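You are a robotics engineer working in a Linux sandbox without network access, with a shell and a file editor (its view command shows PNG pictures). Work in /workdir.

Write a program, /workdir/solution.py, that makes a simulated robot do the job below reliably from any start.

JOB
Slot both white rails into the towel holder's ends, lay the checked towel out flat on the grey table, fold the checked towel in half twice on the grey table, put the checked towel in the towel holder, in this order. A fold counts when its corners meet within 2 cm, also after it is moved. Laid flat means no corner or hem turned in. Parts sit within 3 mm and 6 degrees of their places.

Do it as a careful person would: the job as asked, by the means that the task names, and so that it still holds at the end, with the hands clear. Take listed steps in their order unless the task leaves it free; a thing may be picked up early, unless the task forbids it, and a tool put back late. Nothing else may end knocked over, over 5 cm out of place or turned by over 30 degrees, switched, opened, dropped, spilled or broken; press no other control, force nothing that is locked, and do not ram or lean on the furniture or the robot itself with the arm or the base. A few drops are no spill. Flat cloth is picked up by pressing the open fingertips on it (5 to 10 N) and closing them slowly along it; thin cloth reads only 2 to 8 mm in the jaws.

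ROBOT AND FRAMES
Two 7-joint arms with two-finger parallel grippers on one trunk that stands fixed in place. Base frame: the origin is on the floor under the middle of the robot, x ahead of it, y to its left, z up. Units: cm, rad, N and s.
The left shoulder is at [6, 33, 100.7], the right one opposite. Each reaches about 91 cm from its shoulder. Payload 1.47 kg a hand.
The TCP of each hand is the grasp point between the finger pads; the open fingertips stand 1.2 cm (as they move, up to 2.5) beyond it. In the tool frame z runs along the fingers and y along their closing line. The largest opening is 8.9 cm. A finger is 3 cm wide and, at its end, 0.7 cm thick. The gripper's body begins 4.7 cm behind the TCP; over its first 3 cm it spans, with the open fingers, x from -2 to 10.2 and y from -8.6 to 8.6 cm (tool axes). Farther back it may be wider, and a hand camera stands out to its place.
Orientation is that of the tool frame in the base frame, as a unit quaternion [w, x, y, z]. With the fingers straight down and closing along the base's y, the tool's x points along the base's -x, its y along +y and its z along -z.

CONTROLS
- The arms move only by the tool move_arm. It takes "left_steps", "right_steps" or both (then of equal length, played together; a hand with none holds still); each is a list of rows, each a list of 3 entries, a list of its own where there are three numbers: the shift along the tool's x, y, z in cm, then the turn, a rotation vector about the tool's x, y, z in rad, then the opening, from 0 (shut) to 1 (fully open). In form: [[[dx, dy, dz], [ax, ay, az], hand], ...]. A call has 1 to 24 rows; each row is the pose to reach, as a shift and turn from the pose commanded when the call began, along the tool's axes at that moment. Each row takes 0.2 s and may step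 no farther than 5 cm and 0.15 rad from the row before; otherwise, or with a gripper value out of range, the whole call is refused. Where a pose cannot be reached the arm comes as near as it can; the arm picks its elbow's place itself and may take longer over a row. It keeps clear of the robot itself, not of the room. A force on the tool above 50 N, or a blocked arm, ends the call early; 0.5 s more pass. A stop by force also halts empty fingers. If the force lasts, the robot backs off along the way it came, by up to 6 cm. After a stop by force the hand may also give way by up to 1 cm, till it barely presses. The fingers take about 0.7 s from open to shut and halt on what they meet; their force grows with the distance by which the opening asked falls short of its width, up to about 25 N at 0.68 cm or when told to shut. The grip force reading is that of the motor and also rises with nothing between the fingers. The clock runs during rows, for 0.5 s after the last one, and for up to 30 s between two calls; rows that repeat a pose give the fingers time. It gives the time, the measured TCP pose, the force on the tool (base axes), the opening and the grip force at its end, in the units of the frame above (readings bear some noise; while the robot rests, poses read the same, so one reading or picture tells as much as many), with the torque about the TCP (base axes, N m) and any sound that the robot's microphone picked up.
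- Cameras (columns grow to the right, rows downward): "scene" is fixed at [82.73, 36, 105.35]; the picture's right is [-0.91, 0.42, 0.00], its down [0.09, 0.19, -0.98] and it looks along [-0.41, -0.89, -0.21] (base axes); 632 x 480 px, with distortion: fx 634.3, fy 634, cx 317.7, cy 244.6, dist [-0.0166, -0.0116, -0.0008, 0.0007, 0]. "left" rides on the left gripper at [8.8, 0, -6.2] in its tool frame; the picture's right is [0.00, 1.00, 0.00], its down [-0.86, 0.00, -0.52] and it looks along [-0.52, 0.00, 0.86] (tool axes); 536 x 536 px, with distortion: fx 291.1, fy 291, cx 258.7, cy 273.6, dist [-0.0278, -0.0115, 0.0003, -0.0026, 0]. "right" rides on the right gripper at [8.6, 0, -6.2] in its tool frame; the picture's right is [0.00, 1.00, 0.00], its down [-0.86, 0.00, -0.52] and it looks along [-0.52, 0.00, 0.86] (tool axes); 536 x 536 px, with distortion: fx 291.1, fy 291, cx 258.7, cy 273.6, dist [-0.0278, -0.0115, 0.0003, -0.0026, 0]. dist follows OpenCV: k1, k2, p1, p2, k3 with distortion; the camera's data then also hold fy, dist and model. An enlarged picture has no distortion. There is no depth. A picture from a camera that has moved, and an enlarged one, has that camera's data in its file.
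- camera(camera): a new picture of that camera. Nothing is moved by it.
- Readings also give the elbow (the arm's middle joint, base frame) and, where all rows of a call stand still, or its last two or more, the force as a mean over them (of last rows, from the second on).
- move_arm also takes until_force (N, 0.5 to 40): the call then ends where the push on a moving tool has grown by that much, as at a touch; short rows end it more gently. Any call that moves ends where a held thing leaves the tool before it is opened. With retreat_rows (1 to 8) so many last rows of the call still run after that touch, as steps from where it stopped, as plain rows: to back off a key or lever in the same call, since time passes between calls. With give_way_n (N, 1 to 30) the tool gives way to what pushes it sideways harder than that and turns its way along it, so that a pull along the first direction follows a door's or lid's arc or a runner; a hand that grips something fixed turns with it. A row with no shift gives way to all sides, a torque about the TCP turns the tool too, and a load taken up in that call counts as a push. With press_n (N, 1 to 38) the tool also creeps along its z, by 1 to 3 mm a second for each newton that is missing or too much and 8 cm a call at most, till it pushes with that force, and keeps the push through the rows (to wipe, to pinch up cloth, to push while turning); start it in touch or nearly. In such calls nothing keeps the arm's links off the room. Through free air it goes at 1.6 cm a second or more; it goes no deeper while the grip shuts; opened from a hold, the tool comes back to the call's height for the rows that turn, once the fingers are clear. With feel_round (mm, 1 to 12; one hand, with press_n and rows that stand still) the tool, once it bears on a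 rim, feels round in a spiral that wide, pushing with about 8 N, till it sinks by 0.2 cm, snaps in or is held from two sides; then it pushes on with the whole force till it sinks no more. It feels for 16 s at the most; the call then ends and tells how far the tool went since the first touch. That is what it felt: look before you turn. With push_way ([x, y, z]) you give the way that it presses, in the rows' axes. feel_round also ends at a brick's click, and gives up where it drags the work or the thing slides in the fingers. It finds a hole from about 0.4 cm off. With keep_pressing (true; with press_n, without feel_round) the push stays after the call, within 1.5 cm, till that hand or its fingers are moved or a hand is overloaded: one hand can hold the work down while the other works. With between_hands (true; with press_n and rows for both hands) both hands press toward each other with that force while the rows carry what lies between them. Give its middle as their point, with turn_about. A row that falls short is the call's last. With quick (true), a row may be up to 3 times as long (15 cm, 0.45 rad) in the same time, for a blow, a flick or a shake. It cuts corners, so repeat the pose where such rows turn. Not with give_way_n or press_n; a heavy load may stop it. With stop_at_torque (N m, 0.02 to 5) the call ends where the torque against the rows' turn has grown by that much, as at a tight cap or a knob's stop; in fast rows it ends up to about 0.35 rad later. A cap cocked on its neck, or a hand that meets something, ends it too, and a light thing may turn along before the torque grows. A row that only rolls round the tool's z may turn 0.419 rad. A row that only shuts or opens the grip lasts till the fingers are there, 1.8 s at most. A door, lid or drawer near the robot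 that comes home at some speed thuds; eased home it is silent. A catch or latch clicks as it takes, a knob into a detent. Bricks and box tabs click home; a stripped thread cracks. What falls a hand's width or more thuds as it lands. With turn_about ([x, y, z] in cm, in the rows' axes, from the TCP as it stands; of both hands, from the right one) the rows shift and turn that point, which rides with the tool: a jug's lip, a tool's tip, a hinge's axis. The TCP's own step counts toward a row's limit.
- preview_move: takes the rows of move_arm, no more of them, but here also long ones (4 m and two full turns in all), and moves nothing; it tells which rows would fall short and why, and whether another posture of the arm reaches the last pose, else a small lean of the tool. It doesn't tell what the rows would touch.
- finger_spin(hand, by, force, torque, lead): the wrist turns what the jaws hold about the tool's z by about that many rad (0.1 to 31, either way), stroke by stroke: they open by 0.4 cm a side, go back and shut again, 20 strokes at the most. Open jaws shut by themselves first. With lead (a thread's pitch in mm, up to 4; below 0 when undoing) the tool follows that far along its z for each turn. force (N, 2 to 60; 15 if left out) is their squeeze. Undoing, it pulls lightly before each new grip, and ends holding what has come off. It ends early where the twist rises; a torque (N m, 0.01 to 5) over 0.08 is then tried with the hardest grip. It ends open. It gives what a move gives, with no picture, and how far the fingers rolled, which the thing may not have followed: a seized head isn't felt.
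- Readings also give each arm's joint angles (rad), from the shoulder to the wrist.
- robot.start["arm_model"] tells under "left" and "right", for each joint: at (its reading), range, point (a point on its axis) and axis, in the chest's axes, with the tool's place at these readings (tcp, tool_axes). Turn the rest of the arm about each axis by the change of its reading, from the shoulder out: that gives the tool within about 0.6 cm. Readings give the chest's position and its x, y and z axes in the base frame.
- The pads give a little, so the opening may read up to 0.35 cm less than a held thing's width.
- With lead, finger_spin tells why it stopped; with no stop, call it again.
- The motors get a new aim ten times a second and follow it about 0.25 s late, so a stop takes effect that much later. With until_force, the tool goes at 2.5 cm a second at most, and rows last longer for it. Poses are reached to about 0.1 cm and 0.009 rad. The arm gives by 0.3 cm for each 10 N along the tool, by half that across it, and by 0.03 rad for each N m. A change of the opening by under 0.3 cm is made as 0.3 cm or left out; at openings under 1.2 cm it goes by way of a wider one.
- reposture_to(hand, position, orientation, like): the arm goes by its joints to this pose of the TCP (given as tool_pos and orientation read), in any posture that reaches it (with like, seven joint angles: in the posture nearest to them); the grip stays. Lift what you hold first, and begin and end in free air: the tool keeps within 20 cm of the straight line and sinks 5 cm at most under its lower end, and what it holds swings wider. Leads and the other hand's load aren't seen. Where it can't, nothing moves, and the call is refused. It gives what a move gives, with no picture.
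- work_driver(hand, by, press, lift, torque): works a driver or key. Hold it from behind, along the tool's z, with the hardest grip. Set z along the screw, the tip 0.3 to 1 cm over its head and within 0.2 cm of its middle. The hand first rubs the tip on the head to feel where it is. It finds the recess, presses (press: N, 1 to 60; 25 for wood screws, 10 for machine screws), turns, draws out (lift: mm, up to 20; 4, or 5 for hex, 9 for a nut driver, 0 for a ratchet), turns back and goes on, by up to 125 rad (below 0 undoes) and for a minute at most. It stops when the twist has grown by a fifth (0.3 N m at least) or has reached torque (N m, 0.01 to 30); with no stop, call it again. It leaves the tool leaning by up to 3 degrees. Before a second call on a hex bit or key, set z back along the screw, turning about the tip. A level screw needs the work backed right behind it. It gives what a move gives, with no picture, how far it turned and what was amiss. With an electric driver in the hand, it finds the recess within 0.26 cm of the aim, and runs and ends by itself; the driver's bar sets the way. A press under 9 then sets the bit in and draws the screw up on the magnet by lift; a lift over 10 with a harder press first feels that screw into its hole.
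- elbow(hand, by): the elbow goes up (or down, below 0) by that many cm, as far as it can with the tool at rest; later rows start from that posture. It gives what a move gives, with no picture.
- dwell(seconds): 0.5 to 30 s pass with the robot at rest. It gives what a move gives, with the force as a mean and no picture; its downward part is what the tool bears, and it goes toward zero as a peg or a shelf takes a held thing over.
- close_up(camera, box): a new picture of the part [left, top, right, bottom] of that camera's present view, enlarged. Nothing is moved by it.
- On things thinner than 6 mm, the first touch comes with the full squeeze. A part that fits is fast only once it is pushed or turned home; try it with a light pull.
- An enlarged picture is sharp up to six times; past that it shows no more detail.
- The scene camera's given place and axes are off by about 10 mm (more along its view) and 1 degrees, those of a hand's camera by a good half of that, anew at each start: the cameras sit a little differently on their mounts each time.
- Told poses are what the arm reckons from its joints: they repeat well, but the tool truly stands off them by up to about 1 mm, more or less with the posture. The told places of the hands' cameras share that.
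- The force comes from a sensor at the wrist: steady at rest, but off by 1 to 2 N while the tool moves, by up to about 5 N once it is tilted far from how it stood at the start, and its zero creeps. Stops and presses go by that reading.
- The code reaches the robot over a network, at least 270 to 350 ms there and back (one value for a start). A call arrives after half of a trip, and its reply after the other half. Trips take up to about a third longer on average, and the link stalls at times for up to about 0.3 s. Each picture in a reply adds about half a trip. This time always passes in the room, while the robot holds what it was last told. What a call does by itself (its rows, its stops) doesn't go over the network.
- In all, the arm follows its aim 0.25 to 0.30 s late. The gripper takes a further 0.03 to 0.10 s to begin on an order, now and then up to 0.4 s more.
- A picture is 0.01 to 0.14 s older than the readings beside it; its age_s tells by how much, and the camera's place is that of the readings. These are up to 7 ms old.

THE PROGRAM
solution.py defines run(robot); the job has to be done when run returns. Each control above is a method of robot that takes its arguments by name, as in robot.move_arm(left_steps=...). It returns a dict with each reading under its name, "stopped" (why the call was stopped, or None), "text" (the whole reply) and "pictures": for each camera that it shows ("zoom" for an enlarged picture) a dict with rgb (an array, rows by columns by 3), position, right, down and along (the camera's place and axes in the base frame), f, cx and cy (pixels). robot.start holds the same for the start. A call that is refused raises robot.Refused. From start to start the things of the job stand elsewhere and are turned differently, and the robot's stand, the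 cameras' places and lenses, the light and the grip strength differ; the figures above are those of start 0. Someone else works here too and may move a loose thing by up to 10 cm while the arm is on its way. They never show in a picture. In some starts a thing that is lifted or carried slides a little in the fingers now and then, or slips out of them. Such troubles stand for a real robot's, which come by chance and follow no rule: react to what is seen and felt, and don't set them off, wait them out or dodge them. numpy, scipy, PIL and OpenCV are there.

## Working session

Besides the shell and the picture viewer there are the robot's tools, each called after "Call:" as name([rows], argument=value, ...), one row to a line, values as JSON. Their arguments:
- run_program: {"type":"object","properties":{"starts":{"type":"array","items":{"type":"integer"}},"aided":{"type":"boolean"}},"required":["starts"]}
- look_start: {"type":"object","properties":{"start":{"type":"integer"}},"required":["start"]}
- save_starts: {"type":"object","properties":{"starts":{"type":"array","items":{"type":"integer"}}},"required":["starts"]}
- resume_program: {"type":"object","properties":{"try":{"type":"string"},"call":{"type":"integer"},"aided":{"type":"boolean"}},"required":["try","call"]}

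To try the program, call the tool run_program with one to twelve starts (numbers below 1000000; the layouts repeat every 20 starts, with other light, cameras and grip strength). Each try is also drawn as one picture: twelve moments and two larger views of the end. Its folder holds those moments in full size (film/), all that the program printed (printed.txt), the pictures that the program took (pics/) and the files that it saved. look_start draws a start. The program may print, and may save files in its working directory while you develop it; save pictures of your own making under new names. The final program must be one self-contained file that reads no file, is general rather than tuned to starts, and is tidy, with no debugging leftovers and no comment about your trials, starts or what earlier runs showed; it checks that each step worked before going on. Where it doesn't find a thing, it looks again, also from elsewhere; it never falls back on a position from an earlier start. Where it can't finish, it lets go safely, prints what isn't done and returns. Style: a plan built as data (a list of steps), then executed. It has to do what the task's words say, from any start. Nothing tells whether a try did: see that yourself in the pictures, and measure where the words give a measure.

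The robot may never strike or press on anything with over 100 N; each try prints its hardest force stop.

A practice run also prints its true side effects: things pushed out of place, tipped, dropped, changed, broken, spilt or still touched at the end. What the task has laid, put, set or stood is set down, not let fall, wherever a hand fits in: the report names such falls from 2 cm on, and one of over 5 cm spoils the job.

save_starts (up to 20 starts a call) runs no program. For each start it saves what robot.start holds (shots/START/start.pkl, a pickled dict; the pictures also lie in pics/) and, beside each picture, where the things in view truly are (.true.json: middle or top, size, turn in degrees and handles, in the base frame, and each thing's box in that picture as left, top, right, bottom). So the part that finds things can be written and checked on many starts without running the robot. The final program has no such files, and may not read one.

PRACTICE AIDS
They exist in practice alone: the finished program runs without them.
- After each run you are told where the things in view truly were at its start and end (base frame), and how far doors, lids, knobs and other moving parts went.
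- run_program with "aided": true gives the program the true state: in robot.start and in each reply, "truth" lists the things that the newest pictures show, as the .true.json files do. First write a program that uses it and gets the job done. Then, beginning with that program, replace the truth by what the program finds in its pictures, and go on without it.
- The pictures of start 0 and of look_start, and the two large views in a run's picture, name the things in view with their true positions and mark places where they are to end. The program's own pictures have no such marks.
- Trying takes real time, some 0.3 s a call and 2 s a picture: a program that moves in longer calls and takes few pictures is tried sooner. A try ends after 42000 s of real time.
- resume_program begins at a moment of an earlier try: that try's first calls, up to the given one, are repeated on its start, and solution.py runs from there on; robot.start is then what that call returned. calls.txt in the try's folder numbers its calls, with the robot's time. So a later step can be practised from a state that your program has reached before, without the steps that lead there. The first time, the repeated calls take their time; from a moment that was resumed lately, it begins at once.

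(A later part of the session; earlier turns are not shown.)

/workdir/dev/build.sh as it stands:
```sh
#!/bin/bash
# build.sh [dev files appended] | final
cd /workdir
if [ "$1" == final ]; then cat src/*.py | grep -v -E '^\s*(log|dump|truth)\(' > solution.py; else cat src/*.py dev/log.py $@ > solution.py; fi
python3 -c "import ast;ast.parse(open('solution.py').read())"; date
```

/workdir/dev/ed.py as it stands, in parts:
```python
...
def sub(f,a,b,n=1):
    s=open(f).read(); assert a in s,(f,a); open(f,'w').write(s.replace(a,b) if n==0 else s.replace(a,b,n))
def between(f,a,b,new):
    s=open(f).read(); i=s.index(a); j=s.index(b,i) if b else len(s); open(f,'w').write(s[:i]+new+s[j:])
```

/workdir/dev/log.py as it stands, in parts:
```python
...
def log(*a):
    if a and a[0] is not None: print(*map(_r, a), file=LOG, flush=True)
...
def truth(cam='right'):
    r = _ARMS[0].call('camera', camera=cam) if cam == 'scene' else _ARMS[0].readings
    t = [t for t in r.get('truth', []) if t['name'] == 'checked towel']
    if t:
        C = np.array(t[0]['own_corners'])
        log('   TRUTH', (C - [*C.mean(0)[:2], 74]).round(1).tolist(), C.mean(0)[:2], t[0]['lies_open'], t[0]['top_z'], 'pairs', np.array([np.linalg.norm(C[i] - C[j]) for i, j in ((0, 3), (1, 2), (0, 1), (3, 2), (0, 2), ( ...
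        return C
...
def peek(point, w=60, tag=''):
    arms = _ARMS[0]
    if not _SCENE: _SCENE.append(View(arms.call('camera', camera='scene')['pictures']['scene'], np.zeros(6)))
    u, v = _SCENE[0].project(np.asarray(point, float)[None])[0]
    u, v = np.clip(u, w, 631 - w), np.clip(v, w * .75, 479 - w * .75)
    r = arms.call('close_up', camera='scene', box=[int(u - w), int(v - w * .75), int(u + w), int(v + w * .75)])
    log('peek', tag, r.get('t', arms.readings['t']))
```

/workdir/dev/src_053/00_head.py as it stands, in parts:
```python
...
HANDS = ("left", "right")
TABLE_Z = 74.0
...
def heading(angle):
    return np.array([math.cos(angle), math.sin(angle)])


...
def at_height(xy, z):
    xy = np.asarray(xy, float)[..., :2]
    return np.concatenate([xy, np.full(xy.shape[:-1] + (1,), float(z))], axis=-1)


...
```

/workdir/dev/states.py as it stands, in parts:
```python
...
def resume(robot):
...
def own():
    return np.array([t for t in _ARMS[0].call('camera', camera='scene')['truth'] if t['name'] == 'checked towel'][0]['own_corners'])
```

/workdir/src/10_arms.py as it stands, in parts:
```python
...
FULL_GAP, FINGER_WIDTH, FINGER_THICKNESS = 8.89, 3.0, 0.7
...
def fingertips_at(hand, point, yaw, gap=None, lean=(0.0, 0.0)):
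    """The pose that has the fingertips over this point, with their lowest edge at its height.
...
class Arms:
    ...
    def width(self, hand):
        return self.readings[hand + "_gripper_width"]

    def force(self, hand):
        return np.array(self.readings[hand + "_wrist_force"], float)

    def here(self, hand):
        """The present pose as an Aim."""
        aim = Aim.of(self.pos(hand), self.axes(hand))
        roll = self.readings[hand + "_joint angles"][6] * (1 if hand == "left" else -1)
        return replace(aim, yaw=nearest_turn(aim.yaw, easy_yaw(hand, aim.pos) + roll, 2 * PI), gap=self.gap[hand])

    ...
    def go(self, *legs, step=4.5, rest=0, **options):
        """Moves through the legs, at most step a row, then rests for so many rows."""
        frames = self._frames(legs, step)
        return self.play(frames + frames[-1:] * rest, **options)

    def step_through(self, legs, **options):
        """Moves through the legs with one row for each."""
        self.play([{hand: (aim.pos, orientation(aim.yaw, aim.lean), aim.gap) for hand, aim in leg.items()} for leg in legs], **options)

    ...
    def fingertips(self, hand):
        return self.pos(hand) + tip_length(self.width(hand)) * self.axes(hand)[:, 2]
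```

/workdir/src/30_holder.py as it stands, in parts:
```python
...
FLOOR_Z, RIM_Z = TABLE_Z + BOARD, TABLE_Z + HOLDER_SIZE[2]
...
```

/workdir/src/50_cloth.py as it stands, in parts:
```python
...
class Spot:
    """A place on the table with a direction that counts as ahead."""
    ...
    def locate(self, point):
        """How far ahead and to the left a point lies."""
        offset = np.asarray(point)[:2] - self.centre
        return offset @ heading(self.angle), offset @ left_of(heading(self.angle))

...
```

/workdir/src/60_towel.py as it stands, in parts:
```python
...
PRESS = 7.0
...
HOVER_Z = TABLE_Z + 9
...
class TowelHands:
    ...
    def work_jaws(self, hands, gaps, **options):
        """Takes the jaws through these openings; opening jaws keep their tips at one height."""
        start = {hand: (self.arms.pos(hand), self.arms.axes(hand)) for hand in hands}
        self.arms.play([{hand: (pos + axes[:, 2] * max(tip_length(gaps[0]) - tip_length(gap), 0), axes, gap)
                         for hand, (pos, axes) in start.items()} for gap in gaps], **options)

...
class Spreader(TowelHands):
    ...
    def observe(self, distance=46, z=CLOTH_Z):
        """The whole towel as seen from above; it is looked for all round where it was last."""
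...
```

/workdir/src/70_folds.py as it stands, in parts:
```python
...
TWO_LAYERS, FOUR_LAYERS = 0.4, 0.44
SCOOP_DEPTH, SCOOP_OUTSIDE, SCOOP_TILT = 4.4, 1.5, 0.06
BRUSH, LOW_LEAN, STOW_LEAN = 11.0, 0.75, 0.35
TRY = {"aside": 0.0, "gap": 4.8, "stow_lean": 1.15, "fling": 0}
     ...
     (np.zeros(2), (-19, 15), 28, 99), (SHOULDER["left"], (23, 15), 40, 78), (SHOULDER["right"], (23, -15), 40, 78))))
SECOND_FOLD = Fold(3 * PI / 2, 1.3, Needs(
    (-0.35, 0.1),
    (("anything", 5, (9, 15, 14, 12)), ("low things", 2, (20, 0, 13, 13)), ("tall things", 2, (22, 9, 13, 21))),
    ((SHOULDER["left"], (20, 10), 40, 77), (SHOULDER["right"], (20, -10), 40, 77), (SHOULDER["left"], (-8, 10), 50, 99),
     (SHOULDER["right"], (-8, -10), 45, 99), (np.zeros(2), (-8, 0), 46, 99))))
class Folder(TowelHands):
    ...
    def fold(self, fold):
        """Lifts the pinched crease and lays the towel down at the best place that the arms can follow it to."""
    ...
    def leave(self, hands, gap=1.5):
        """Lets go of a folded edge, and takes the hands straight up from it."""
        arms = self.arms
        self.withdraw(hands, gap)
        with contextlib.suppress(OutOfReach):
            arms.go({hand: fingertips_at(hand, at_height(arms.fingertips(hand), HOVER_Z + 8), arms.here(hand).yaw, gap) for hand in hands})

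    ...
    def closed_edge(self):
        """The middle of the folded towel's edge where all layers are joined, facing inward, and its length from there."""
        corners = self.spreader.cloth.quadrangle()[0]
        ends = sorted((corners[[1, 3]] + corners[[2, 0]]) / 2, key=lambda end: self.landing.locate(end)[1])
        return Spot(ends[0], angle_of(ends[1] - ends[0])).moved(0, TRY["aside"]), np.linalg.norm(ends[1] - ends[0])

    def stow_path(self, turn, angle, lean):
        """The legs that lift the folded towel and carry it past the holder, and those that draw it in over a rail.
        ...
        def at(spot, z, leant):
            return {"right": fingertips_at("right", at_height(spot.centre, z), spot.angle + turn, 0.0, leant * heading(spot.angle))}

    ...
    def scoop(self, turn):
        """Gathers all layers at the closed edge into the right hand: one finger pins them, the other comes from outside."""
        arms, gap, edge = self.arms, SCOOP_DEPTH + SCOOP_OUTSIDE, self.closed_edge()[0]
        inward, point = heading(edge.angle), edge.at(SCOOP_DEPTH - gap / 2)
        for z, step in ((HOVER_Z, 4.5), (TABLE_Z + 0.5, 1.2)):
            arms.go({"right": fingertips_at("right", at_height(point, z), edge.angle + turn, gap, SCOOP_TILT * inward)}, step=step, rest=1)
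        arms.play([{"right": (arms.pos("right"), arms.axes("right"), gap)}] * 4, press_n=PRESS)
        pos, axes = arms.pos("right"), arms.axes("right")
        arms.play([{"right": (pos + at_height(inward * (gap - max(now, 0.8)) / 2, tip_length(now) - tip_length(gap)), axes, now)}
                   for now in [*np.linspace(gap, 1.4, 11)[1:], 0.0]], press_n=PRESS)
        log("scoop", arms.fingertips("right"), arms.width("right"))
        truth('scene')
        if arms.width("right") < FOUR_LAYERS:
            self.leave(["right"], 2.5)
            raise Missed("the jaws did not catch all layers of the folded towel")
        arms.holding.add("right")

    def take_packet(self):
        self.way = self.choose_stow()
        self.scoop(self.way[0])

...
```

```bash
cd /workdir; ls runs | tail -8; grep -v -E "^spot|moved" runs/066*/log.txt | cut -c1-220; grep -v -E "^spot|moved" runs/065*/log.txt | cut -c1-220 | tail -20; ls runs/066*/pics runs/065*/pics; cat dev/show.sh dev/mont.py dev/ed.py; cat dev/mkstate.py
```

```text
059_start214
060_start200
061_start200
062_start200
063_start200
064_start200
065_start200
066_start200
landing [ 56.   -10.17] 0.0 1.3
   TRUTH [[0.5, -1.0, 4.0], [-0.6, 1.1, 4.0], [-0.2, 0.6, 3.8], [0.4, -0.8, 3.7]] [59.92 -8.35] 0.06 95.2 pairs [0.3 0.7 2.4 1.6 1.8 2.3]
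   TRUTH [[0.3, 0.4, 6.8], [-1.0, 0.1, 4.9], [-0.0, 0.1, 5.1], [0.8, -0.5, 5.1]] [78.12  0.95] 0.07 95.1 pairs [2.  1.  2.3 1.  1.8 1.9]
   TRUTH [[-0.1, 0.5, 0.8], [-0.9, 0.2, 0.1], [0.2, 0.0, 0.1], [0.8, -0.8, 0.5]] [70.6   1.38] 0.2 79.0 pairs [1.6 1.1 1.1 1.1 0.9 2. ]
   TRUTH [[-0.1, 0.4, 0.8], [-0.7, 0.3, 0.1], [0.2, 0.1, 0.1], [0.7, -0.7, 0.5]] [63.23  1.23] 0.26 76.5 pairs [1.4 0.9 0.9 1.  0.8 1.8]
cloth [ 55.08 -10.14] 406.33 [0.3, 0.3, 0.4, 0.7]
stow ways [[1.74, 1.57, -0.06, 1.15], [5.01, 1.57, 3.09, 1.15], [19.06, -1.57, -0.06, 1.15], [20.23, -1.57, 3.09, 1.15]]
scoop [ 55.15 -17.96  74.26] 0.8
   TRUTH [[-0.1, 0.3, 0.7], [-0.8, 0.3, 0.1], [0.2, 0.0, 0.1], [0.7, -0.7, 0.5]] [63.2   1.77] 0.23 78.6 pairs [1.3 1.  0.9 0.9 0.7 1.8]
scooped x [20.1 20.1 19.8 19.2] y [-7.7 -7.  -8.  -8.5] z [0.7 0.1 0.1 0.5] max 1.85 0.8
lifted x [ 2.5 -0.4  1.4  2.1] y [-7.6 -6.5 -8.1 -7.8] z [9.6 7.4 8.7 9.4] max 3.8 0.71
hang x [ 3.2 -0.2  2.2  2.9] y [-7.5 -6.5 -8.  -7.6] z [9.9 7.8 9.  9.8] max 4.09 0.71
1.15 0 DOWN x [19.7 21.1 20.  19.8] y [-8.6 -6.7 -8.7 -8.7] z [1.3 0.9 0.9 1.2] max 2.46 0.69
hang x [3.8 0.9 3.  3.5] y [-7.8 -6.  -7.8 -7.6] z [10.   7.6  9.2  9.7] max 4.08 0.64
1.15 1 DOWN x [20.2 21.4 20.1 20.1] y [-8.  -6.  -8.4 -8. ] z [1.4 0.9 0.9 1.2] max 2.78 0.64
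hang x [ 2.  -0.2  1.2  1.8] y [-8.2 -6.  -8.4 -8. ] z [9.  6.9 8.5 8.7] max 3.76 0.64
0.7 0 DOWN x [19.7 21.4 20.1 20.1] y [-8.4 -6.1 -8.5 -8.3] z [1.3 0.9 0.9 1.2] max 2.93 0.64
   TRUTH [[-0.7, -0.5, 1.3], [1.2, 1.6, 0.9], [-0.3, -0.6, 0.9], [-0.2, -0.5, 1.2]] [ 62.9  -60.75] 0.26 77.5 pairs [0.5 2.7 2.9 0.4 0.6 2.5]
landing [ 56.   -10.17] 0.0 1.3
   TRUTH [[0.5, -1.0, 4.0], [-0.6, 1.2, 4.0], [-0.2, 0.6, 3.8], [0.4, -0.9, 3.7]] [59.92 -8.32] 0.06 95.2 pairs [0.3 0.7 2.5 1.6 1.8 2.3]
   TRUTH [[0.3, 0.4, 6.8], [-1.1, 0.0, 4.9], [0.0, 0.1, 5.1], [0.8, -0.5, 5.1]] [78.  1.] 0.08 95.1 pairs [2.  1.1 2.4 1.  1.8 2. ]
   TRUTH [[-0.2, 0.4, 0.7], [-0.9, 0.3, 0.1], [0.2, 0.0, 0.1], [0.8, -0.7, 0.5]] [70.78  1.1 ] 0.19 78.8 pairs [1.5 1.1 0.9 1.  0.8 2. ]
   TRUTH [[-0.1, 0.4, 0.7], [-0.6, 0.3, 0.1], [0.2, -0.0, 0.1], [0.5, -0.6, 0.6]] [63.35  1.12] 0.26 76.4 pairs [1.2 0.9 0.8 0.8 0.8 1.6]
cloth [ 55.05 -10.2 ] 406.01 [0.3, 0.4, 0.4, 0.6]
stow ways [[2.82, 1.57, -0.06], [4.83, 1.57, 3.09], [17.43, -1.57, -0.06], [16.56, -1.57, 3.09]]
scoop [ 55.08 -17.94  74.45] 0.84
   TRUTH [[-0.2, 0.3, 0.7], [-0.7, 0.3, 0.1], [0.2, 0.0, 0.1], [0.5, -0.6, 0.6]] [63.45  1.3 ] 0.24 78.3 pairs [1.1 0.9 0.8 0.8 0.8 1.6]
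scooped x [19.7 19.7 19.4 18.8] y [-7.8 -7.3 -8.2 -8.5] z [0.7 0.1 0.1 0.6] max 1.58 0.84
hang x [7.1 0.6 1.9 2.8] y [-3.8 -8.2 -9.5 -9.9] z [9.2 7.7 8.8 9.7] max 8.03 0.52
0.0 0 DOWN x [19.5 19.7 18.8 18.3] y [ -2.6  -8.7 -10.3 -10.8] z [3.6 0.9 0.9 1.1] max 8.65 0.56
hang x [ 4.7 -0.6  0.8  1.8] y [ -1.8  -8.8 -10.7 -11.1] z [ 8.6  7.6  9.  10.2] max 9.94 0.52
0.0 1 DOWN x [19.6 19.7 18.7 18.1] y [ -2.2  -8.8 -10.8 -10.7] z [3.4 0.9 0.9 2.2] max 8.97 0.56
hang x [ 4.5 -0.9 -0.2  1.3] y [ -1.4  -8.8 -11.5 -11.6] z [ 8.5  7.4  9.3 10.6] max 11.12 0.52
0.3 0 DOWN x [19.6 20.2 18.7 17.5] y [ -2.4  -8.3 -10.8 -10.8] z [3.5 0.9 0.9 3.2] max 8.9 0.52
hang x [ 4.8 -0.5 -0.   1.4] y [ -1.5  -8.7 -11.4 -11.5] z [ 9.   7.7  9.6 11. ] max 11.03 0.52
-0.3 0 DOWN x [19.3 19.5 18.3 17. ] y [ -2.6  -8.2 -10.7 -10.8] z [3.6 0.9 0.9 3.1] max 8.58 0.52
   TRUTH [[1.1, 5.4, 3.5], [0.9, -0.2, 0.9], [-0.4, -2.6, 0.9], [-1.7, -2.6, 3.1]] [ 60.97 -60.8 ] 0.26 78.5 pairs [8.5 2.7 6.2 2.6 8.5 4.2]
runs/065_start200/pics:
200_scene.json
200_scene.png
203_scene.json
203_scene.png
205_scene.json
205_scene.png
207_scene.json
207_scene.png
209_scene.json
209_scene.png
216_right.json
216_right.png
222_scene.json
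222_scene.png
223_scene.json
223_scene.png
226_scene.json
226_scene.png
229_scene.json
229_scene.png
231_scene.json
231_scene.png
234_scene.json
234_scene.png
236_scene.json
236_scene.png
239_scene.json
239_scene.png
241_scene.json
241_scene.png
243_scene.json
243_scene.png
247_scene.json
247_scene.png

runs/066_start200/pics:
200_scene.json
200_scene.png
203_scene.json
203_scene.png
205_scene.json
205_scene.png
207_scene.json
207_scene.png
209_scene.json
209_scene.png
216_right.json
216_right.png
222_scene.json
222_scene.png
223_scene.json
223_scene.png
225_scene.json
225_scene.png
228_scene.json
228_scene.png
230_scene.json
230_scene.png
232_scene.json
232_scene.png
235_scene.json
235_scene.png
237_scene.json
237_scene.png
239_scene.json
239_scene.png
243_scene.json
243_scene.png
#!/bin/bash
# show.sh rundir [exclude-regex]
grep -v -E "spotted|guess|${2:-zzzz}" /workdir/runs/$1/log.txt | sed 's/array//g; s/[][()]//g; s/,//g' | tr -s ' ' | cut -c1-200
import sys, cv2, numpy as np, os
def mont(files, out, cols=3, h=536, label=True):
    ims=[]
    for f in files:
        im = cv2.imread(f) if isinstance(f,str) else f
        s=h/im.shape[0]; im=cv2.resize(im,None,fx=s,fy=s,interpolation=cv2.INTER_AREA if s<1 else cv2.INTER_CUBIC)
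        if label and isinstance(f,str): cv2.putText(im,os.path.basename(f)[:-4],(4,16),0,0.5,(0,0,255),1,cv2.LINE_AA)
        ims.append(im)
    W=max(i.shape[1] for i in ims)
    ims=[cv2.copyMakeBorder(i[:h],0,h-min(h,i.shape[0]),0,W-i.shape[1],0) for i in ims]
    cols=min(cols,len(ims))
    while len(ims)%cols: ims.append(ims[0]*0)
    cv2.imwrite(out,np.vstack([np.hstack(ims[r:r+cols]) for r in range(0,len(ims),cols)]))
if __name__=='__main__':
    mont(sys.argv[4:], sys.argv[1], int(sys.argv[2]), int(sys.argv[3]))
import os
os.chdir('/workdir')
def sub(f,a,b,n=1):
    s=open(f).read(); assert a in s,(f,a); open(f,'w').write(s.replace(a,b) if n==0 else s.replace(a,b,n))
def between(f,a,b,new):
    s=open(f).read(); i=s.index(a); j=s.index(b,i) if b else len(s); open(f,'w').write(s[:i]+new+s[j:])
"""mkstate.py RUN:t ... -> dev/states.py (states of earlier tries, keyed by time, for resume_program)"""
import sys, pickle, zlib, base64, numpy as np
def slim(o):
    if isinstance(o, dict):
        if o.get('_class') == 'Chart': return {k: v for k, v in o.items() if k != 'points'}
        return {k: slim(v) for k, v in o.items()}
    if isinstance(o, list): return [slim(v) for v in o]
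    if isinstance(o, np.ndarray) and o.size > 1000: return o.round(1).astype(np.float16)
    return o
out = {}
for a in sys.argv[1:]:
    run, t = a.split(':')
    out[float(t)] = (run, base64.b64encode(zlib.compress(pickle.dumps(slim(pickle.load(open(f'/workdir/runs/{run}/state_{float(t):06.1f}.pkl', 'rb')))), 9)).decode())
open('/workdir/dev/states.py', 'w').write('STATES = ' + repr(out) + '''
def resume(robot):
    import zlib, base64
    arms = Arms(robot); plan = make_plan(arms)
    run, blob = STATES[min(STATES, key=lambda t: abs(t - robot.start['t']))]
    restore(pickle.loads(zlib.decompress(base64.b64decode(blob))))
    table = _ARMS[3].table
    if table is not None:
        c = table.chart; c.points = c.origin + c.cell * np.moveaxis(np.indices((c.size, c.size)), 0, -1)
        table._to = {k: v.astype(float) for k, v in table._to.items()}
    return (int(run.split('start')[1]), plan, *_ARMS)
def own():
    return np.array([t for t in _ARMS[0].call('camera', camera='scene')['truth'] if t['name'] == 'checked towel'][0]['own_corners'])
''')
```

```bash
cd /workdir; cat dev/sc.py; python3 - <<'E'
import cv2, numpy as np
fs=['066_start200/pics/%d_scene.png'%k for k in (223,225,228,230)]+['065_start200/pics/%d_scene.png'%k for k in (223,226)]
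out=[]
for f in fs:
    im=cv2.imread('runs/'+f); b,g,r=[im[...,k].astype(float) for k in range(3)]
    m=((g-b>45)&(r>g)&(r-g<45)).astype(np.uint8)
    m=cv2.morphologyEx(m,cv2.MORPH_CLOSE,np.ones((9,9),np.uint8))
    n,l,s,c=cv2.connectedComponentsWithStats(m); k=1+np.argmax(s[1:,4]); x,y=c[k].astype(int)
    x=np.clip(x,85,631-85); y=np.clip(y-15,65,479-65)
    out.append(cv2.resize(im[y-65:y+65,x-85:x+85],None,fx=3,fy=3,interpolation=cv2.INTER_CUBIC))
cv2.imwrite('tmp/m.png',np.vstack([np.hstack(out[:3]),np.hstack(out[3:])]))
E
```

```text
import sys,glob,cv2,os
sys.path.insert(0,'/workdir/dev')
from mont import mont
ims=[]
for r in sys.argv[1:]:
    r,_,sel=r.partition(':')
    fs=[f for f in sorted(glob.glob(f'/workdir/runs/{r}/pics/*scene.png')) if '/000_' not in f]
    if sel: fs=[fs[int(k)] for k in sel.split(',') if -len(fs)<=int(k)<len(fs)]
    for f in fs:
        im=cv2.imread(f); cv2.putText(im,r[-3:]+' '+os.path.basename(f)[:3],(5,30),0,1,(0,0,255),2); ims.append(im)
mont(ims,'/workdir/tmp/m.png',4,330 if len(ims)>4 else 400)
```

View /workdir/tmp/m.png

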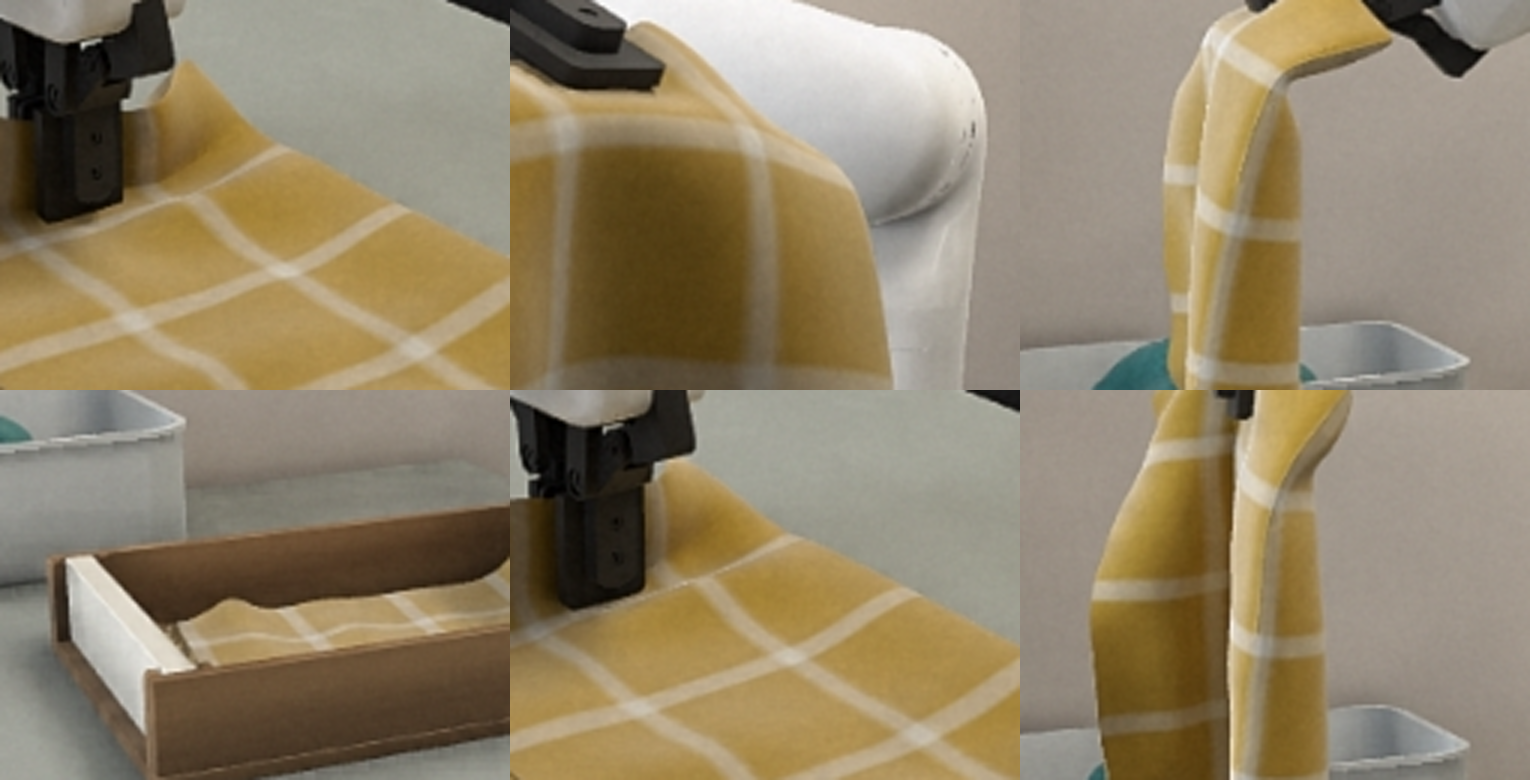

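```bash
cd /workdir; for s in 214 202 211; do grep -A14 "STEP take up the folded" runs/059_start$s/log.txt | grep -v -E "stow ways" | cut -c1-200 | head -12; ls runs/059_start$s/pics | grep scene.png | tail -5 | tr '\n' ' '; echo; done; cat > dev/zs.py <<'E'
import cv2, numpy as np, sys, glob
def crop(f, w=85, h=65, k=3):
    im=cv2.imread(f); b,g,r=[im[...,j].astype(float) for j in range(3)]
    m=((g-b>38)&(r>g)&(r-g<50)&(g>0.68*r)).astype(np.uint8)
    m=cv2.morphologyEx(cv2.morphologyEx(m,cv2.MORPH_OPEN,np.ones((3,3),np.uint8)),cv2.MORPH_CLOSE,np.ones((9,9),np.uint8))
    n,l,s,c=cv2.connectedComponentsWithStats(m); x,y=c[1+np.argmax(s[1:,4])].astype(int) if n>1 else (316,240)
    x=np.clip(x,w,631-w); y=np.clip(y,h,479-h)
    o=cv2.resize(im[y-h:y+h,x-w:x+w],None,fx=k,fy=k,interpolation=cv2.INTER_CUBIC)
    cv2.putText(o,f.split('/')[-3][-3:]+' '+f.split('/')[-1][:3],(4,16),0,.55,(0,0,255),1,cv2.LINE_AA); return o
out=[]
for r in sys.argv[1:]:
    r,_,sel=r.partition(':')
    fs=[f for f in sorted(glob.glob(f'/workdir/runs/{r}/pics/*scene.png'),key=lambda f:int(f.split('/')[-1].split('_')[0])) if '/000_' not in f]
    if sel: fs=[fs[int(k)] for k in sel.split(',') if -len(fs)<=int(k)<len(fs)]
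    out+=[crop(f,130,100,1.45) for f in fs]
while len(out)%4: out.append(out[0]*0)
cv2.imwrite('/workdir/tmp/m.png',np.vstack([np.hstack(out[k:k+4]) for k in range(0,len(out),4)]))
E
python3 dev/zs.py 059_start214:-4,-3,-2,-1 059_start202:-4,-3,-2,-1 059_start211:-4,-3,-2,-1
```

```text
STEP take up the folded towel 470.6
scoop [53.89  3.14 74.31] 0.77
   TRUTH [[0.5, -0.2, 0.8], [-1.8, 0.7, 0.1], [0.7, 0.2, 0.1], [0.8, -0.5, 0.4]] [66.85 14.45] 0.23 77.7 pairs [0.6 2.5 2.6 0.8 0.8 2.9]
STEP lay it in the holder 484.3
  moved 488.1 [['right', array([64.47,  2.31, 94.76]), 0.56]]
   TRUTH [[1.8, 0.4, 4.4], [-2.9, -0.3, 3.7], [0.3, -0.1, 2.9], [0.9, -0.1, 3.3]] [65.72  7.27] 0.09 96.7 pairs [1.5 3.3 4.8 0.7 2.2 3.8]
  moved 494.0 [['right', array([ 64.17, -44.2 ,  95.18]), 0.53]]
   TRUTH [[1.4, -0.4, 4.5], [-2.1, 0.9, 4.1], [0.1, -0.1, 3.2], [0.7, -0.3, 3.5]] [ 66.53 -39.47] 0.08 97.1 pairs [1.2 2.6 3.8 0.7 1.9 3.1]
  moved 499.3 [['right', array([ 44.09, -37.12,  76.04]), 0.59]]
   TRUTH [[-0.4, -0.6, 3.0], [-0.1, 1.2, 1.0], [0.4, -0.2, 2.8], [0.2, -0.4, 2.9]] [ 61.65 -32.7 ] 0.25 78.1 pairs [0.7 2.3 2.7 0.2 0.9 2.5]
stow force [0.9 0.  0.6]
STEP see that it lies folded in the holder 504.6
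209_scene.png 223_scene.png 225_scene.png 227_scene.png 229_scene.png 
STEP take up the folded towel 560.7
scoop [ 50.77 -12.63  74.3 ] 1.24
   TRUTH [[0.1, -0.2, 0.6], [-1.2, 0.3, 0.1], [0.5, -0.1, 0.1], [0.5, 0.0, 0.3]] [63.57 -1.  ] 0.24 76.5 pairs [0.5 1.7 1.5 0.2 0.6 1.7]
STEP lay it in the holder 576.2
  moved 580.6 [['right', array([ 61.67, -13.06,  95.3 ]), 1.24]]
   TRUTH [[-1.5, -4.7, 5.3], [-0.6, -1.3, 4.4], [1.0, 2.9, 0.1], [1.0, 3.1, 0.2]] [59.98 -5.8 ] 0.12 97.0 pairs [9.6 6.2 3.6 0.2 9.5 6.3]
  moved 588.4 [['right', array([ 24.04, -49.52,  95.6 ]), 1.19]]
   TRUTH [[-5.7, -10.0, 5.8], [-8.3, -11.1, 4.6], [5.9, 11.5, 0.1], [8.0, 9.7, 2.7]] [ 33.38 -42.67] 0.18 97.3 pairs [24.2 27.1  3.1  3.8 25.1 26.5]
  moved 593.8 [['right', array([ 45.5 , -50.49,  76.01]), 1.19]]
   TRUTH [[-4.9, -10.7, 3.0], [-4.9, -12.0, 3.8], [4.0, 12.5, 0.1], [5.9, 10.0, 0.7]] [ 34.83 -43.05] 0.24 81.6 pairs [23.5 26.3  1.5  3.2 25.  24.7]
stow force [-0.9  0.1  1. ]
STEP see that it lies folded in the holder 600.0
240_scene.png 255_scene.png 257_scene.png 260_scene.png 262_scene.png 
STEP take up the folded towel 503.0
scoop [ 49.66 -13.37  74.35] 1.24
   TRUTH [[0.2, -0.2, 1.4], [-1.2, 0.3, 0.1], [0.4, 0.0, 0.1], [0.5, -0.2, 0.5]] [62.88 -2.05] 0.23 76.2 pairs [1.  1.6 2.  0.5 1.3 1.8]
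STEP lay it in the holder 519.0
  moved 523.0 [['right', array([ 60.46, -13.77,  95.16]), 1.24]]
   TRUTH [[-1.8, -4.2, 5.0], [-1.6, -1.3, 4.3], [1.7, 2.9, 0.1], [1.9, 2.7, 0.4]] [59.85 -6.15] 0.13 96.9 pairs [9.  6.8 2.9 0.4 9.2 6.6]
  moved 531.4 [['right', array([ 54.12, -74.07,  95.53]), 1.24]]
   TRUTH [[-1.8, -7.7, 5.7], [1.4, -8.4, 4.9], [-0.1, 8.7, 0.9], [0.7, 7.3, 1.1]] [ 59.55 -62.82] 0.17 97.2 pairs [15.9 17.6  3.4  1.6 17.2 16.2]
  moved 536.8 [['right', array([ 55.13, -52.62,  76.02]), 1.24]]
   TRUTH [[-2.0, -6.7, 1.5], [0.6, -4.8, 0.9], [0.2, 6.5, 0.9], [1.0, 5.0, 1.0]] [ 59.35 -60.5 ] 0.16 81.5 pairs [12.1 11.3  3.3  1.7 13.4  9.8]
stow force [ 0.2 -0.7  0.7]
STEP see that it lies folded in the holder 542.5
212_scene.png 228_scene.png 230_scene.png 233_scene.png 235_scene.png 
```

View /workdir/tmp/m.png

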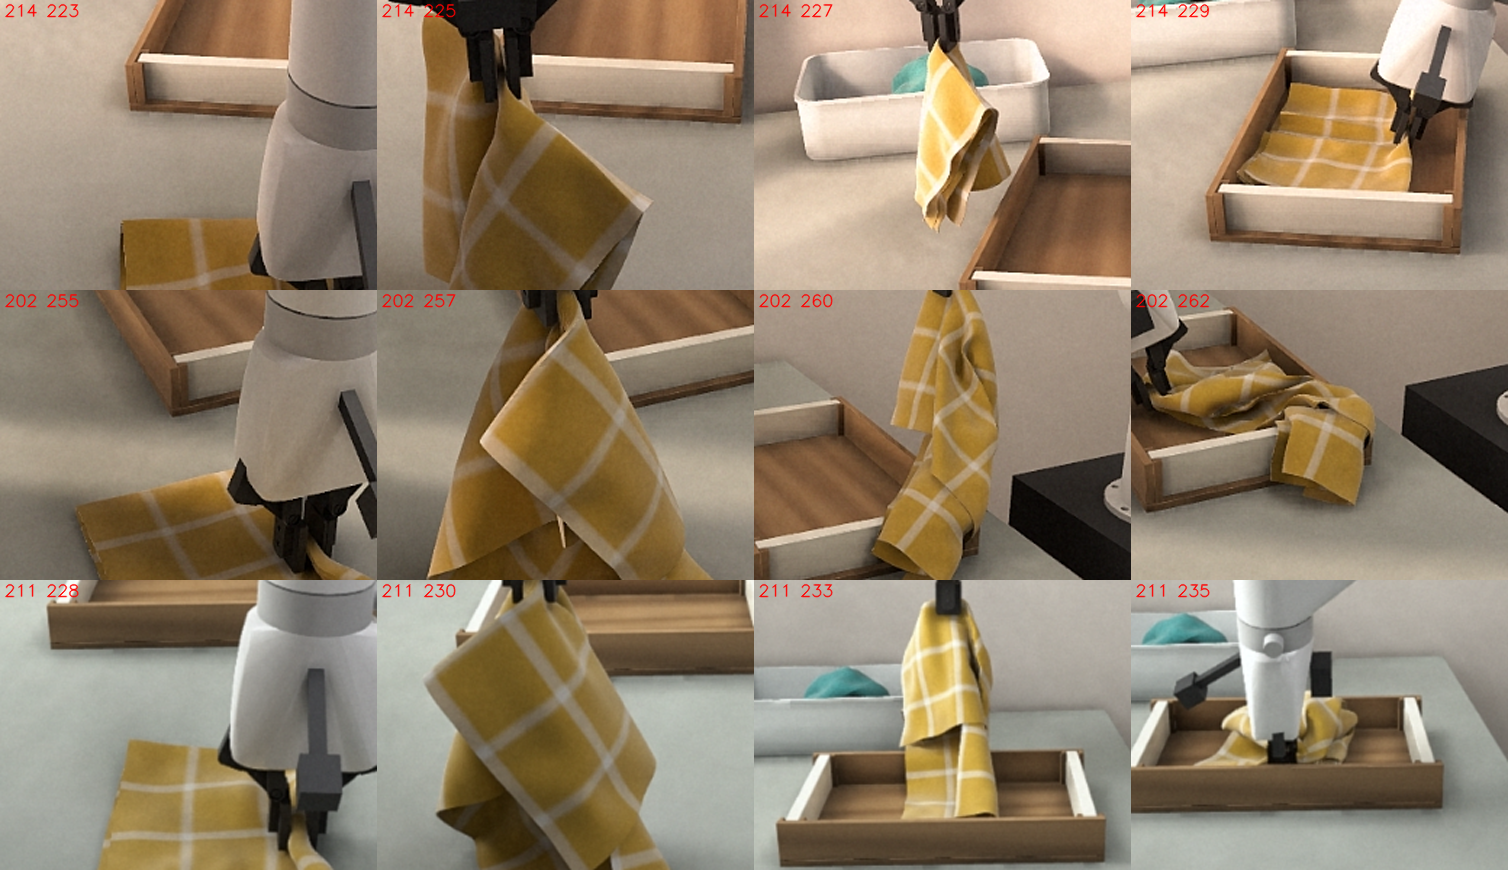

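```bash
cd /workdir
cat > dev/h15.py <<'E'
def rel(fo, tag, angle):
    C = own(); s = Spot(fo.arms.fingertips('right')[:2], angle)
    L = np.array([[*s.locate(c), c[2] - 74] for c in C])
    log(tag, 'x', L[:, 0].round(1), 'y', L[:, 1].round(1), 'z', L[:, 2].round(1), 'max', max(np.linalg.norm(a - b) for a in C for b in C), fo.arms.width('right'))
def run(robot):
    global SCOOP_DEPTH
    n, plan, arms, eye, work, sp, fo = resume(robot)
    arms.gap = dict.fromkeys(HANDS, 0.0); arms.holding = set(HANDS)
    TRY.update(SET); SCOOP_DEPTH = DEPTH
    fo.fold(SECOND_FOLD)
    sp.observe(36, TABLE_Z + .8)
    fo.take_packet()
    rel(fo, 'scooped', fo.closed_edge()[0].angle)
    peek(arms.fingertips('right'), 90)
    for k, (lean, quick) in enumerate(VARIANTS):
        carry, drape = fo.stow_path(*fo.way[:2], lean)
        if k == 0:
            arms.go(*carry[:3], step=2.5, rest=2); rel(fo, 'lifted', fo.closed_edge()[0].angle); peek(arms.fingertips('right') - [0, 0, 7], 130)
            arms.go(*carry[3:], step=2.5, rest=3)
        else: arms.go(drape[3], drape[2], drape[1], carry[-1], step=2.5, rest=3)
        rel(fo, 'hang', fo.way[1]); peek(arms.fingertips('right') - [0, 0, 7], 90)
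        if quick:
            arms.go(*drape[:2], step=2); arms.step_through(drape[2:], quick=True)
        else: arms.go(*drape, step=2)
        rel(fo, f'{lean} {quick} DOWN', fo.way[1])
    fo.leave(['right'], 2.5); truth('scene')
    sp.where = work.holder.centre[:2]; sp.observe(30, FLOOR_Z + .8)
SET = dict(fling=1, stow_lean=0.2)
DEPTH = 6.6
VARIANTS = [(0.2, 0), (0.6, 0)]
E
sed -i 's/SECOND_FOLD = Fold(3 \* PI \/ 2, 1.3,/SECOND_FOLD = Fold(3 * PI \/ 2, 1.4,/' src/70_folds.py
bash dev/build.sh dev/states.py dev/h15.py
```

```text
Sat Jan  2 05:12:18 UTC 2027
```

Call:
resume_program(try="059_start200", call=160, aided=true)

```text
start 200: the program ran to its end; ended at 524 s after 45 calls; force stops 0; side effects: none; picture: runs/067_start200/film.png
truly, at the start (base frame, cm): towel holder middle [51.0, -52.3, 76.5], turned -93.0 degrees; white rail middle [51.2, -48.7, 76.9], turned -3.0 degrees; white rail middle [50.8, -55.9, 76.9], turned -3.0 degrees; checked towel middle [56.0, -15.2, 76.3], its own corners [[46.2, -16.8, 74.1], [52.9, -24.6, 74.9], [69.2, -6.7, 74.1], [50.2, -18.6, 78.7]], 18% lying open; grey table top [68.5, -28.0, 74.0], turned 90.0 degrees; towel holder top [51.0, -52.3, 74.8], turned -93.0 degrees
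truly, at the end (base frame, cm): towel holder middle [51.1, -52.3, 76.5], turned -93.0 degrees; white rail middle [66.6, -53.1, 76.9], turned -93.0 degrees; white rail middle [35.5, -51.4, 76.9], turned -93.0 degrees; checked towel middle [51.4, -52.1, 75.5], its own corners [[60.0, -62.5, 75.0], [63.7, -58.6, 74.9], [62.7, -60.1, 74.9], [60.3, -62.1, 74.9]], 25% lying open; grey table top [68.5, -28.0, 74.0], turned 90.0 degrees; towel holder top [51.1, -52.3, 74.8], turned -93.0 degrees
```

```bash
cd /workdir; grep -v -E "^spot|moved|stow ways" runs/067*/log.txt | cut -c1-200; ls runs/067*/pics | grep -v json | tr '\n' ' '; python3 dev/mont.py tmp/m.png 3 380 runs/067*/pics/*zoom.png $(ls runs/067*/pics/*right.png | tail -2)
```

```text
landing [ 56.   -10.17] 0.0 1.4
   TRUTH [[0.5, -1.1, 4.1], [-0.8, 1.4, 4.1], [-0.3, 0.7, 3.9], [0.5, -1.0, 3.8]] [59.98 -8.2 ] 0.06 95.1 pairs [0.3 0.9 2.8 1.9 2.  2.7]
   TRUTH [[0.2, 0.4, 6.9], [-1.0, 0.0, 4.7], [0.0, 0.1, 5.0], [0.7, -0.6, 5.1]] [78.57  0.97] 0.08 95.0 pairs [2.1 1.  2.5 1.  1.9 1.8]
   TRUTH [[0.2, 0.5, 4.2], [-0.8, 0.0, 2.1], [-0.0, 0.1, 2.3], [0.7, -0.7, 2.4]] [77.33  0.97] 0.08 92.3 pairs [2.2 0.8 2.4 1.1 2.  1.7]
   TRUTH [[-0.0, 0.4, 0.7], [-0.6, 0.2, 0.1], [0.1, 0.1, 0.1], [0.6, -0.6, 0.5]] [63.23  1.15] 0.26 76.5 pairs [1.2 0.7 0.9 0.9 0.7 1.6]
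cloth [ 55.02 -10.25] 402.74 [0.2, 0.3, 0.4, 0.5]
scoop [ 55.14 -15.77  74.29] 0.71
   TRUTH [[-0.0, 0.3, 0.6], [-0.6, 0.3, 0.1], [0.1, 0.1, 0.1], [0.6, -0.7, 0.5]] [63.52  0.8 ] 0.21 78.9 pairs [1.2 0.7 0.8 1.  0.5 1.6]
scooped x [16.9 16.9 16.8 16. ] y [-8.2 -7.6 -8.3 -8.8] z [0.6 0.1 0.1 0.5] max 1.61 0.71
peek  482.0
lifted x [ 1.6 -0.6  0.6  1.4] y [-9.1 -6.  -7.2 -8.5] z [9.7 6.4 7.3 9.3] max 5.03 0.69
peek  487.7
hang x [ 1.4 -0.8  0.3  1.2] y [-9.3 -5.6 -6.9 -8.7] z [10.1  6.7  7.6  9.8] max 5.48 0.64
peek  495.8
0.2 0 DOWN x [15.9 18.7 18.1 16.2] y [-9.5 -6.3 -7.3 -9.2] z [1.1 0.9 1.  1.1] max 4.32 0.64
hang x [0.7 0.1 0.9 0.6] y [-9.4 -5.1 -6.8 -9. ] z [10.8  6.6  7.9 10.3] max 6.1 0.64
peek  507.7
0.6 0 DOWN x [15.5 19.  18.1 15.8] y [-9.9 -5.8 -7.3 -9.5] z [1.  0.9 0.9 0.9] max 5.38 0.64
   TRUTH [[-1.7, -1.7, 1.0], [2.0, 2.2, 0.9], [1.0, 0.7, 0.9], [-1.4, -1.3, 0.9]] [ 61.67 -60.82] 0.25 78.5 pairs [0.5 1.8 5.4 3.1 3.6 4.9]
cloth [ 51.77 -51.89] 410.11 [0.9, 1.0, 1.6, 2.2]
200_scene.png 203_scene.png 205_scene.png 207_scene.png 209_scene.png 216_right.png 222_scene.png 223_scene.png 224_scene.png 225_zoom.png 227_scene.png 228_zoom.png 231_scene.png 232_zoom.png 234_scene.png 236_scene.png 237_zoom.png 239_scene.png 243_scene.png 246_right.png 
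```

View /workdir/tmp/m.png

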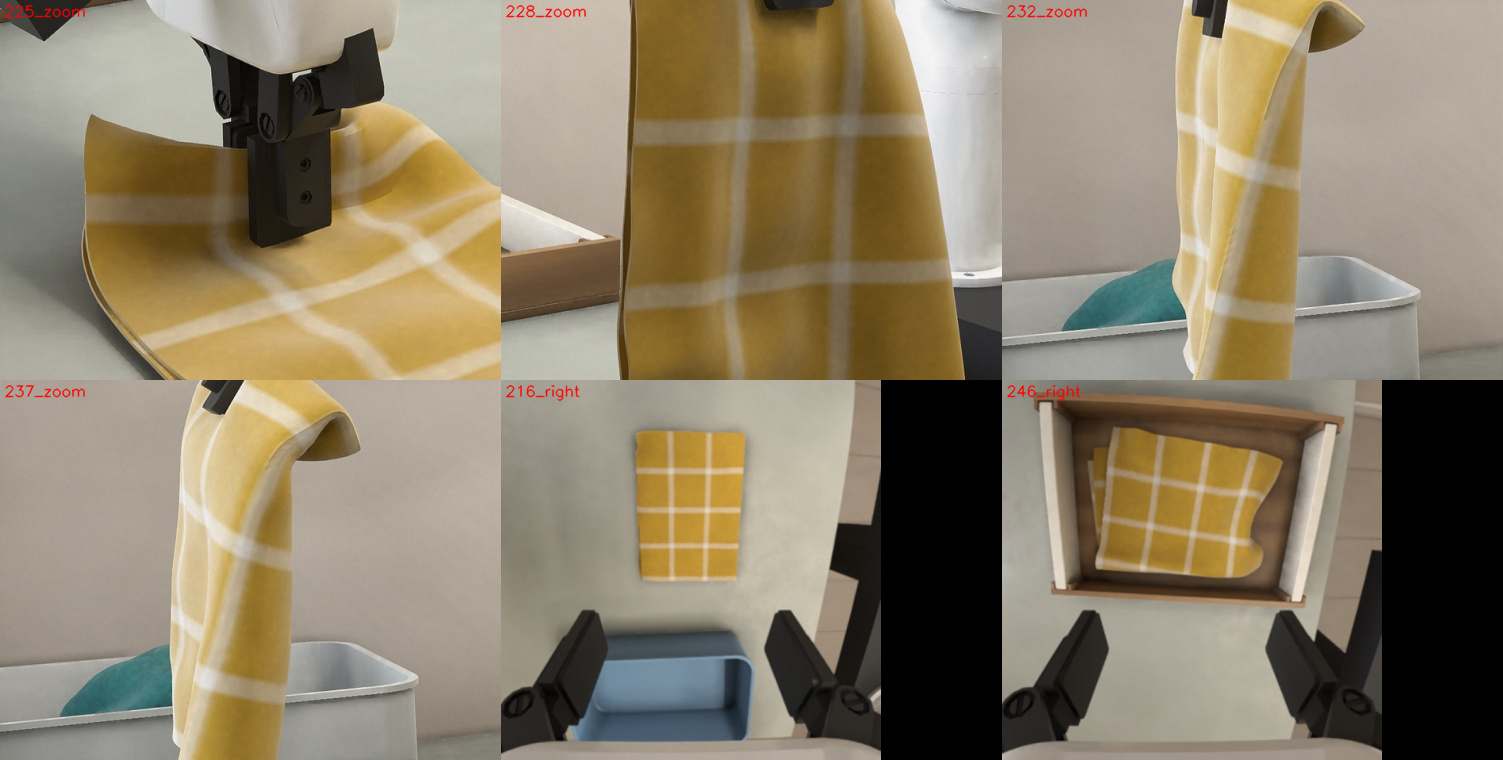

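```bash
cd /workdir; PYTHONPATH=dev python3 - <<'E'
from ed import *
f='src/70_folds.py'
between(f,'        arms, gap, edge = self.arms, SCOOP_DEPTH + SCOOP_OUTSIDE','        log("scoop"','''        arms, wide, edge = self.arms, SCOOP_DEPTH + SCOOP_OUTSIDE, self.closed_edge()[0]

        def pose(gap, z):
            """The hand tilts so that the outer finger is on the table while the inner one is on the cloth."""
            thickness = np.interp(gap, [2, wide - 1.5], [PACKET_THICKNESS + 0.15, PACKET_THICKNESS])
            return fingertips_at("right", at_height(edge.at(SCOOP_DEPTH - gap / 2), z), edge.angle + turn, gap,
                                 math.asin(thickness / (gap + FINGER_THICKNESS)) * heading(edge.angle))

        arms.go({"right": pose(wide, HOVER_Z)}, rest=1)
        arms.go({"right": pose(wide, TABLE_Z + 0.4)}, step=1.2)
        aims = [pose(gap, TABLE_Z) for gap in [wide] * 4 + [*np.linspace(wide, 1.3, 13)[1:]]]
        arms.step_through([{"right": aim} for aim in aims], press_n=PRESS)
        log("scooping", arms.fingertips("right"), arms.width("right"), arms.force("right"), arms.here("right").lean)
        self.work_jaws(["right"], [0.0], press_n=PRESS)
''')
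sub(f,'SCOOP_DEPTH, SCOOP_OUTSIDE, SCOOP_TILT = 4.4, 1.5, 0.06','SCOOP_DEPTH, SCOOP_OUTSIDE, PACKET_THICKNESS = 4.4, 1.5, 0.3')
E
sed -i 's/^DEPTH = 6.6/DEPTH = 5.0/' dev/h15.py
bash dev/build.sh dev/states.py dev/h15.py; python3 dev/undef.py
```

```text
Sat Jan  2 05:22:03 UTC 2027
undefined set()
unused set()
unknown attrs set()
```

Call:
resume_program(try="059_start200", call=160, aided=true)

```text
start 200: the program ran to its end; ended at 525 s after 45 calls; force stops 0; side effects: none; picture: runs/068_start200/film.png
truly, at the start (base frame, cm): towel holder middle [51.0, -52.3, 76.5], turned -93.0 degrees; white rail middle [51.2, -48.7, 76.9], turned -3.0 degrees; white rail middle [50.8, -55.9, 76.9], turned -3.0 degrees; checked towel middle [56.0, -15.2, 76.3], its own corners [[46.2, -16.8, 74.1], [52.9, -24.6, 74.9], [69.2, -6.7, 74.1], [50.2, -18.6, 78.7]], 18% lying open; grey table top [68.5, -28.0, 74.0], turned 90.0 degrees; towel holder top [51.0, -52.3, 74.8], turned -93.0 degrees
truly, at the end (base frame, cm): towel holder middle [51.1, -52.3, 76.5], turned -93.0 degrees; white rail middle [66.6, -53.1, 76.9], turned -93.0 degrees; white rail middle [35.5, -51.4, 76.9], turned -93.0 degrees; checked towel middle [51.8, -52.5, 75.4], its own corners [[61.3, -61.9, 75.4], [64.0, -59.6, 74.9], [62.9, -61.5, 74.9], [61.6, -61.1, 75.3]], 26% lying open; grey table top [68.5, -28.0, 74.0], turned 90.0 degrees; towel holder top [51.1, -52.3, 74.8], turned -93.0 degrees
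```

```bash
cd /workdir; R=$(ls -d runs/* | tail -1); grep -v -E "^spot|moved|stow ways|peek" $R/log.txt | cut -c1-200 | tail -n +5; python3 dev/mont.py tmp/m.png 3 380 $R/pics/*zoom.png $(ls $R/pics/*right.png | tail -1)
```

```text
   TRUTH [[0.0, 0.2, 0.7], [-0.6, 0.2, 0.1], [0.0, 0.1, 0.1], [0.5, -0.6, 0.5]] [63.17  1.25] 0.25 76.5 pairs [1.  0.6 0.8 0.9 0.6 1.4]
cloth [ 54.97 -10.21] 403.15 [0.3, 0.4, 0.4, 0.6]
scooping [ 55.07 -18.    74.28] 1.2 [-0.2 -4.   5.7] [0.01 0.21]
scoop [ 55.   -17.77  74.18] 0.69
   TRUTH [[0.0, 0.2, 0.7], [-0.6, 0.3, 0.1], [0.0, 0.1, 0.1], [0.5, -0.5, 0.5]] [63.17  1.02] 0.23 77.1 pairs [0.9 0.6 0.9 0.9 0.6 1.4]
scooped x [19.  19.1 18.9 18.3] y [-8.  -7.4 -8.  -8.5] z [0.7 0.1 0.1 0.5] max 1.42 0.69
lifted x [ 2.1 -0.2  1.3  1.9] y [-9.  -6.8 -8.3 -7.7] z [9.5 6.5 7.8 8.8] max 4.37 0.64
hang x [ 3.  -0.2  1.5  2.1] y [-8.7 -6.3 -7.5 -7. ] z [9.6 6.6 7.5 8.9] max 5.04 0.64
0.2 0 DOWN x [18.1 20.4 19.5 18.1] y [-9.6 -7.4 -8.9 -9. ] z [1.3 0.9 0.9 1.2] max 3.29 0.64
hang x [ 2.8 -0.5  1.2  1.6] y [-7.7 -6.  -7.7 -7. ] z [9.9 6.6 7.6 9. ] max 4.97 0.6
0.6 0 DOWN x [18.2 20.7 19.7 18.4] y [-9.2 -6.8 -8.7 -8.3] z [1.4 0.9 0.9 1.3] max 3.58 0.6
   TRUTH [[-1.1, -0.9, 1.4], [1.6, 1.4, 0.9], [0.5, -0.5, 0.9], [-0.8, -0.1, 1.3]] [ 62.45 -61.02] 0.26 78.1 pairs [0.9 2.2 3.6 1.4 1.7 2.9]
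cloth [ 51.71 -51.97] 417.11 [0.4, 0.6, 1.2, 2.6]
```

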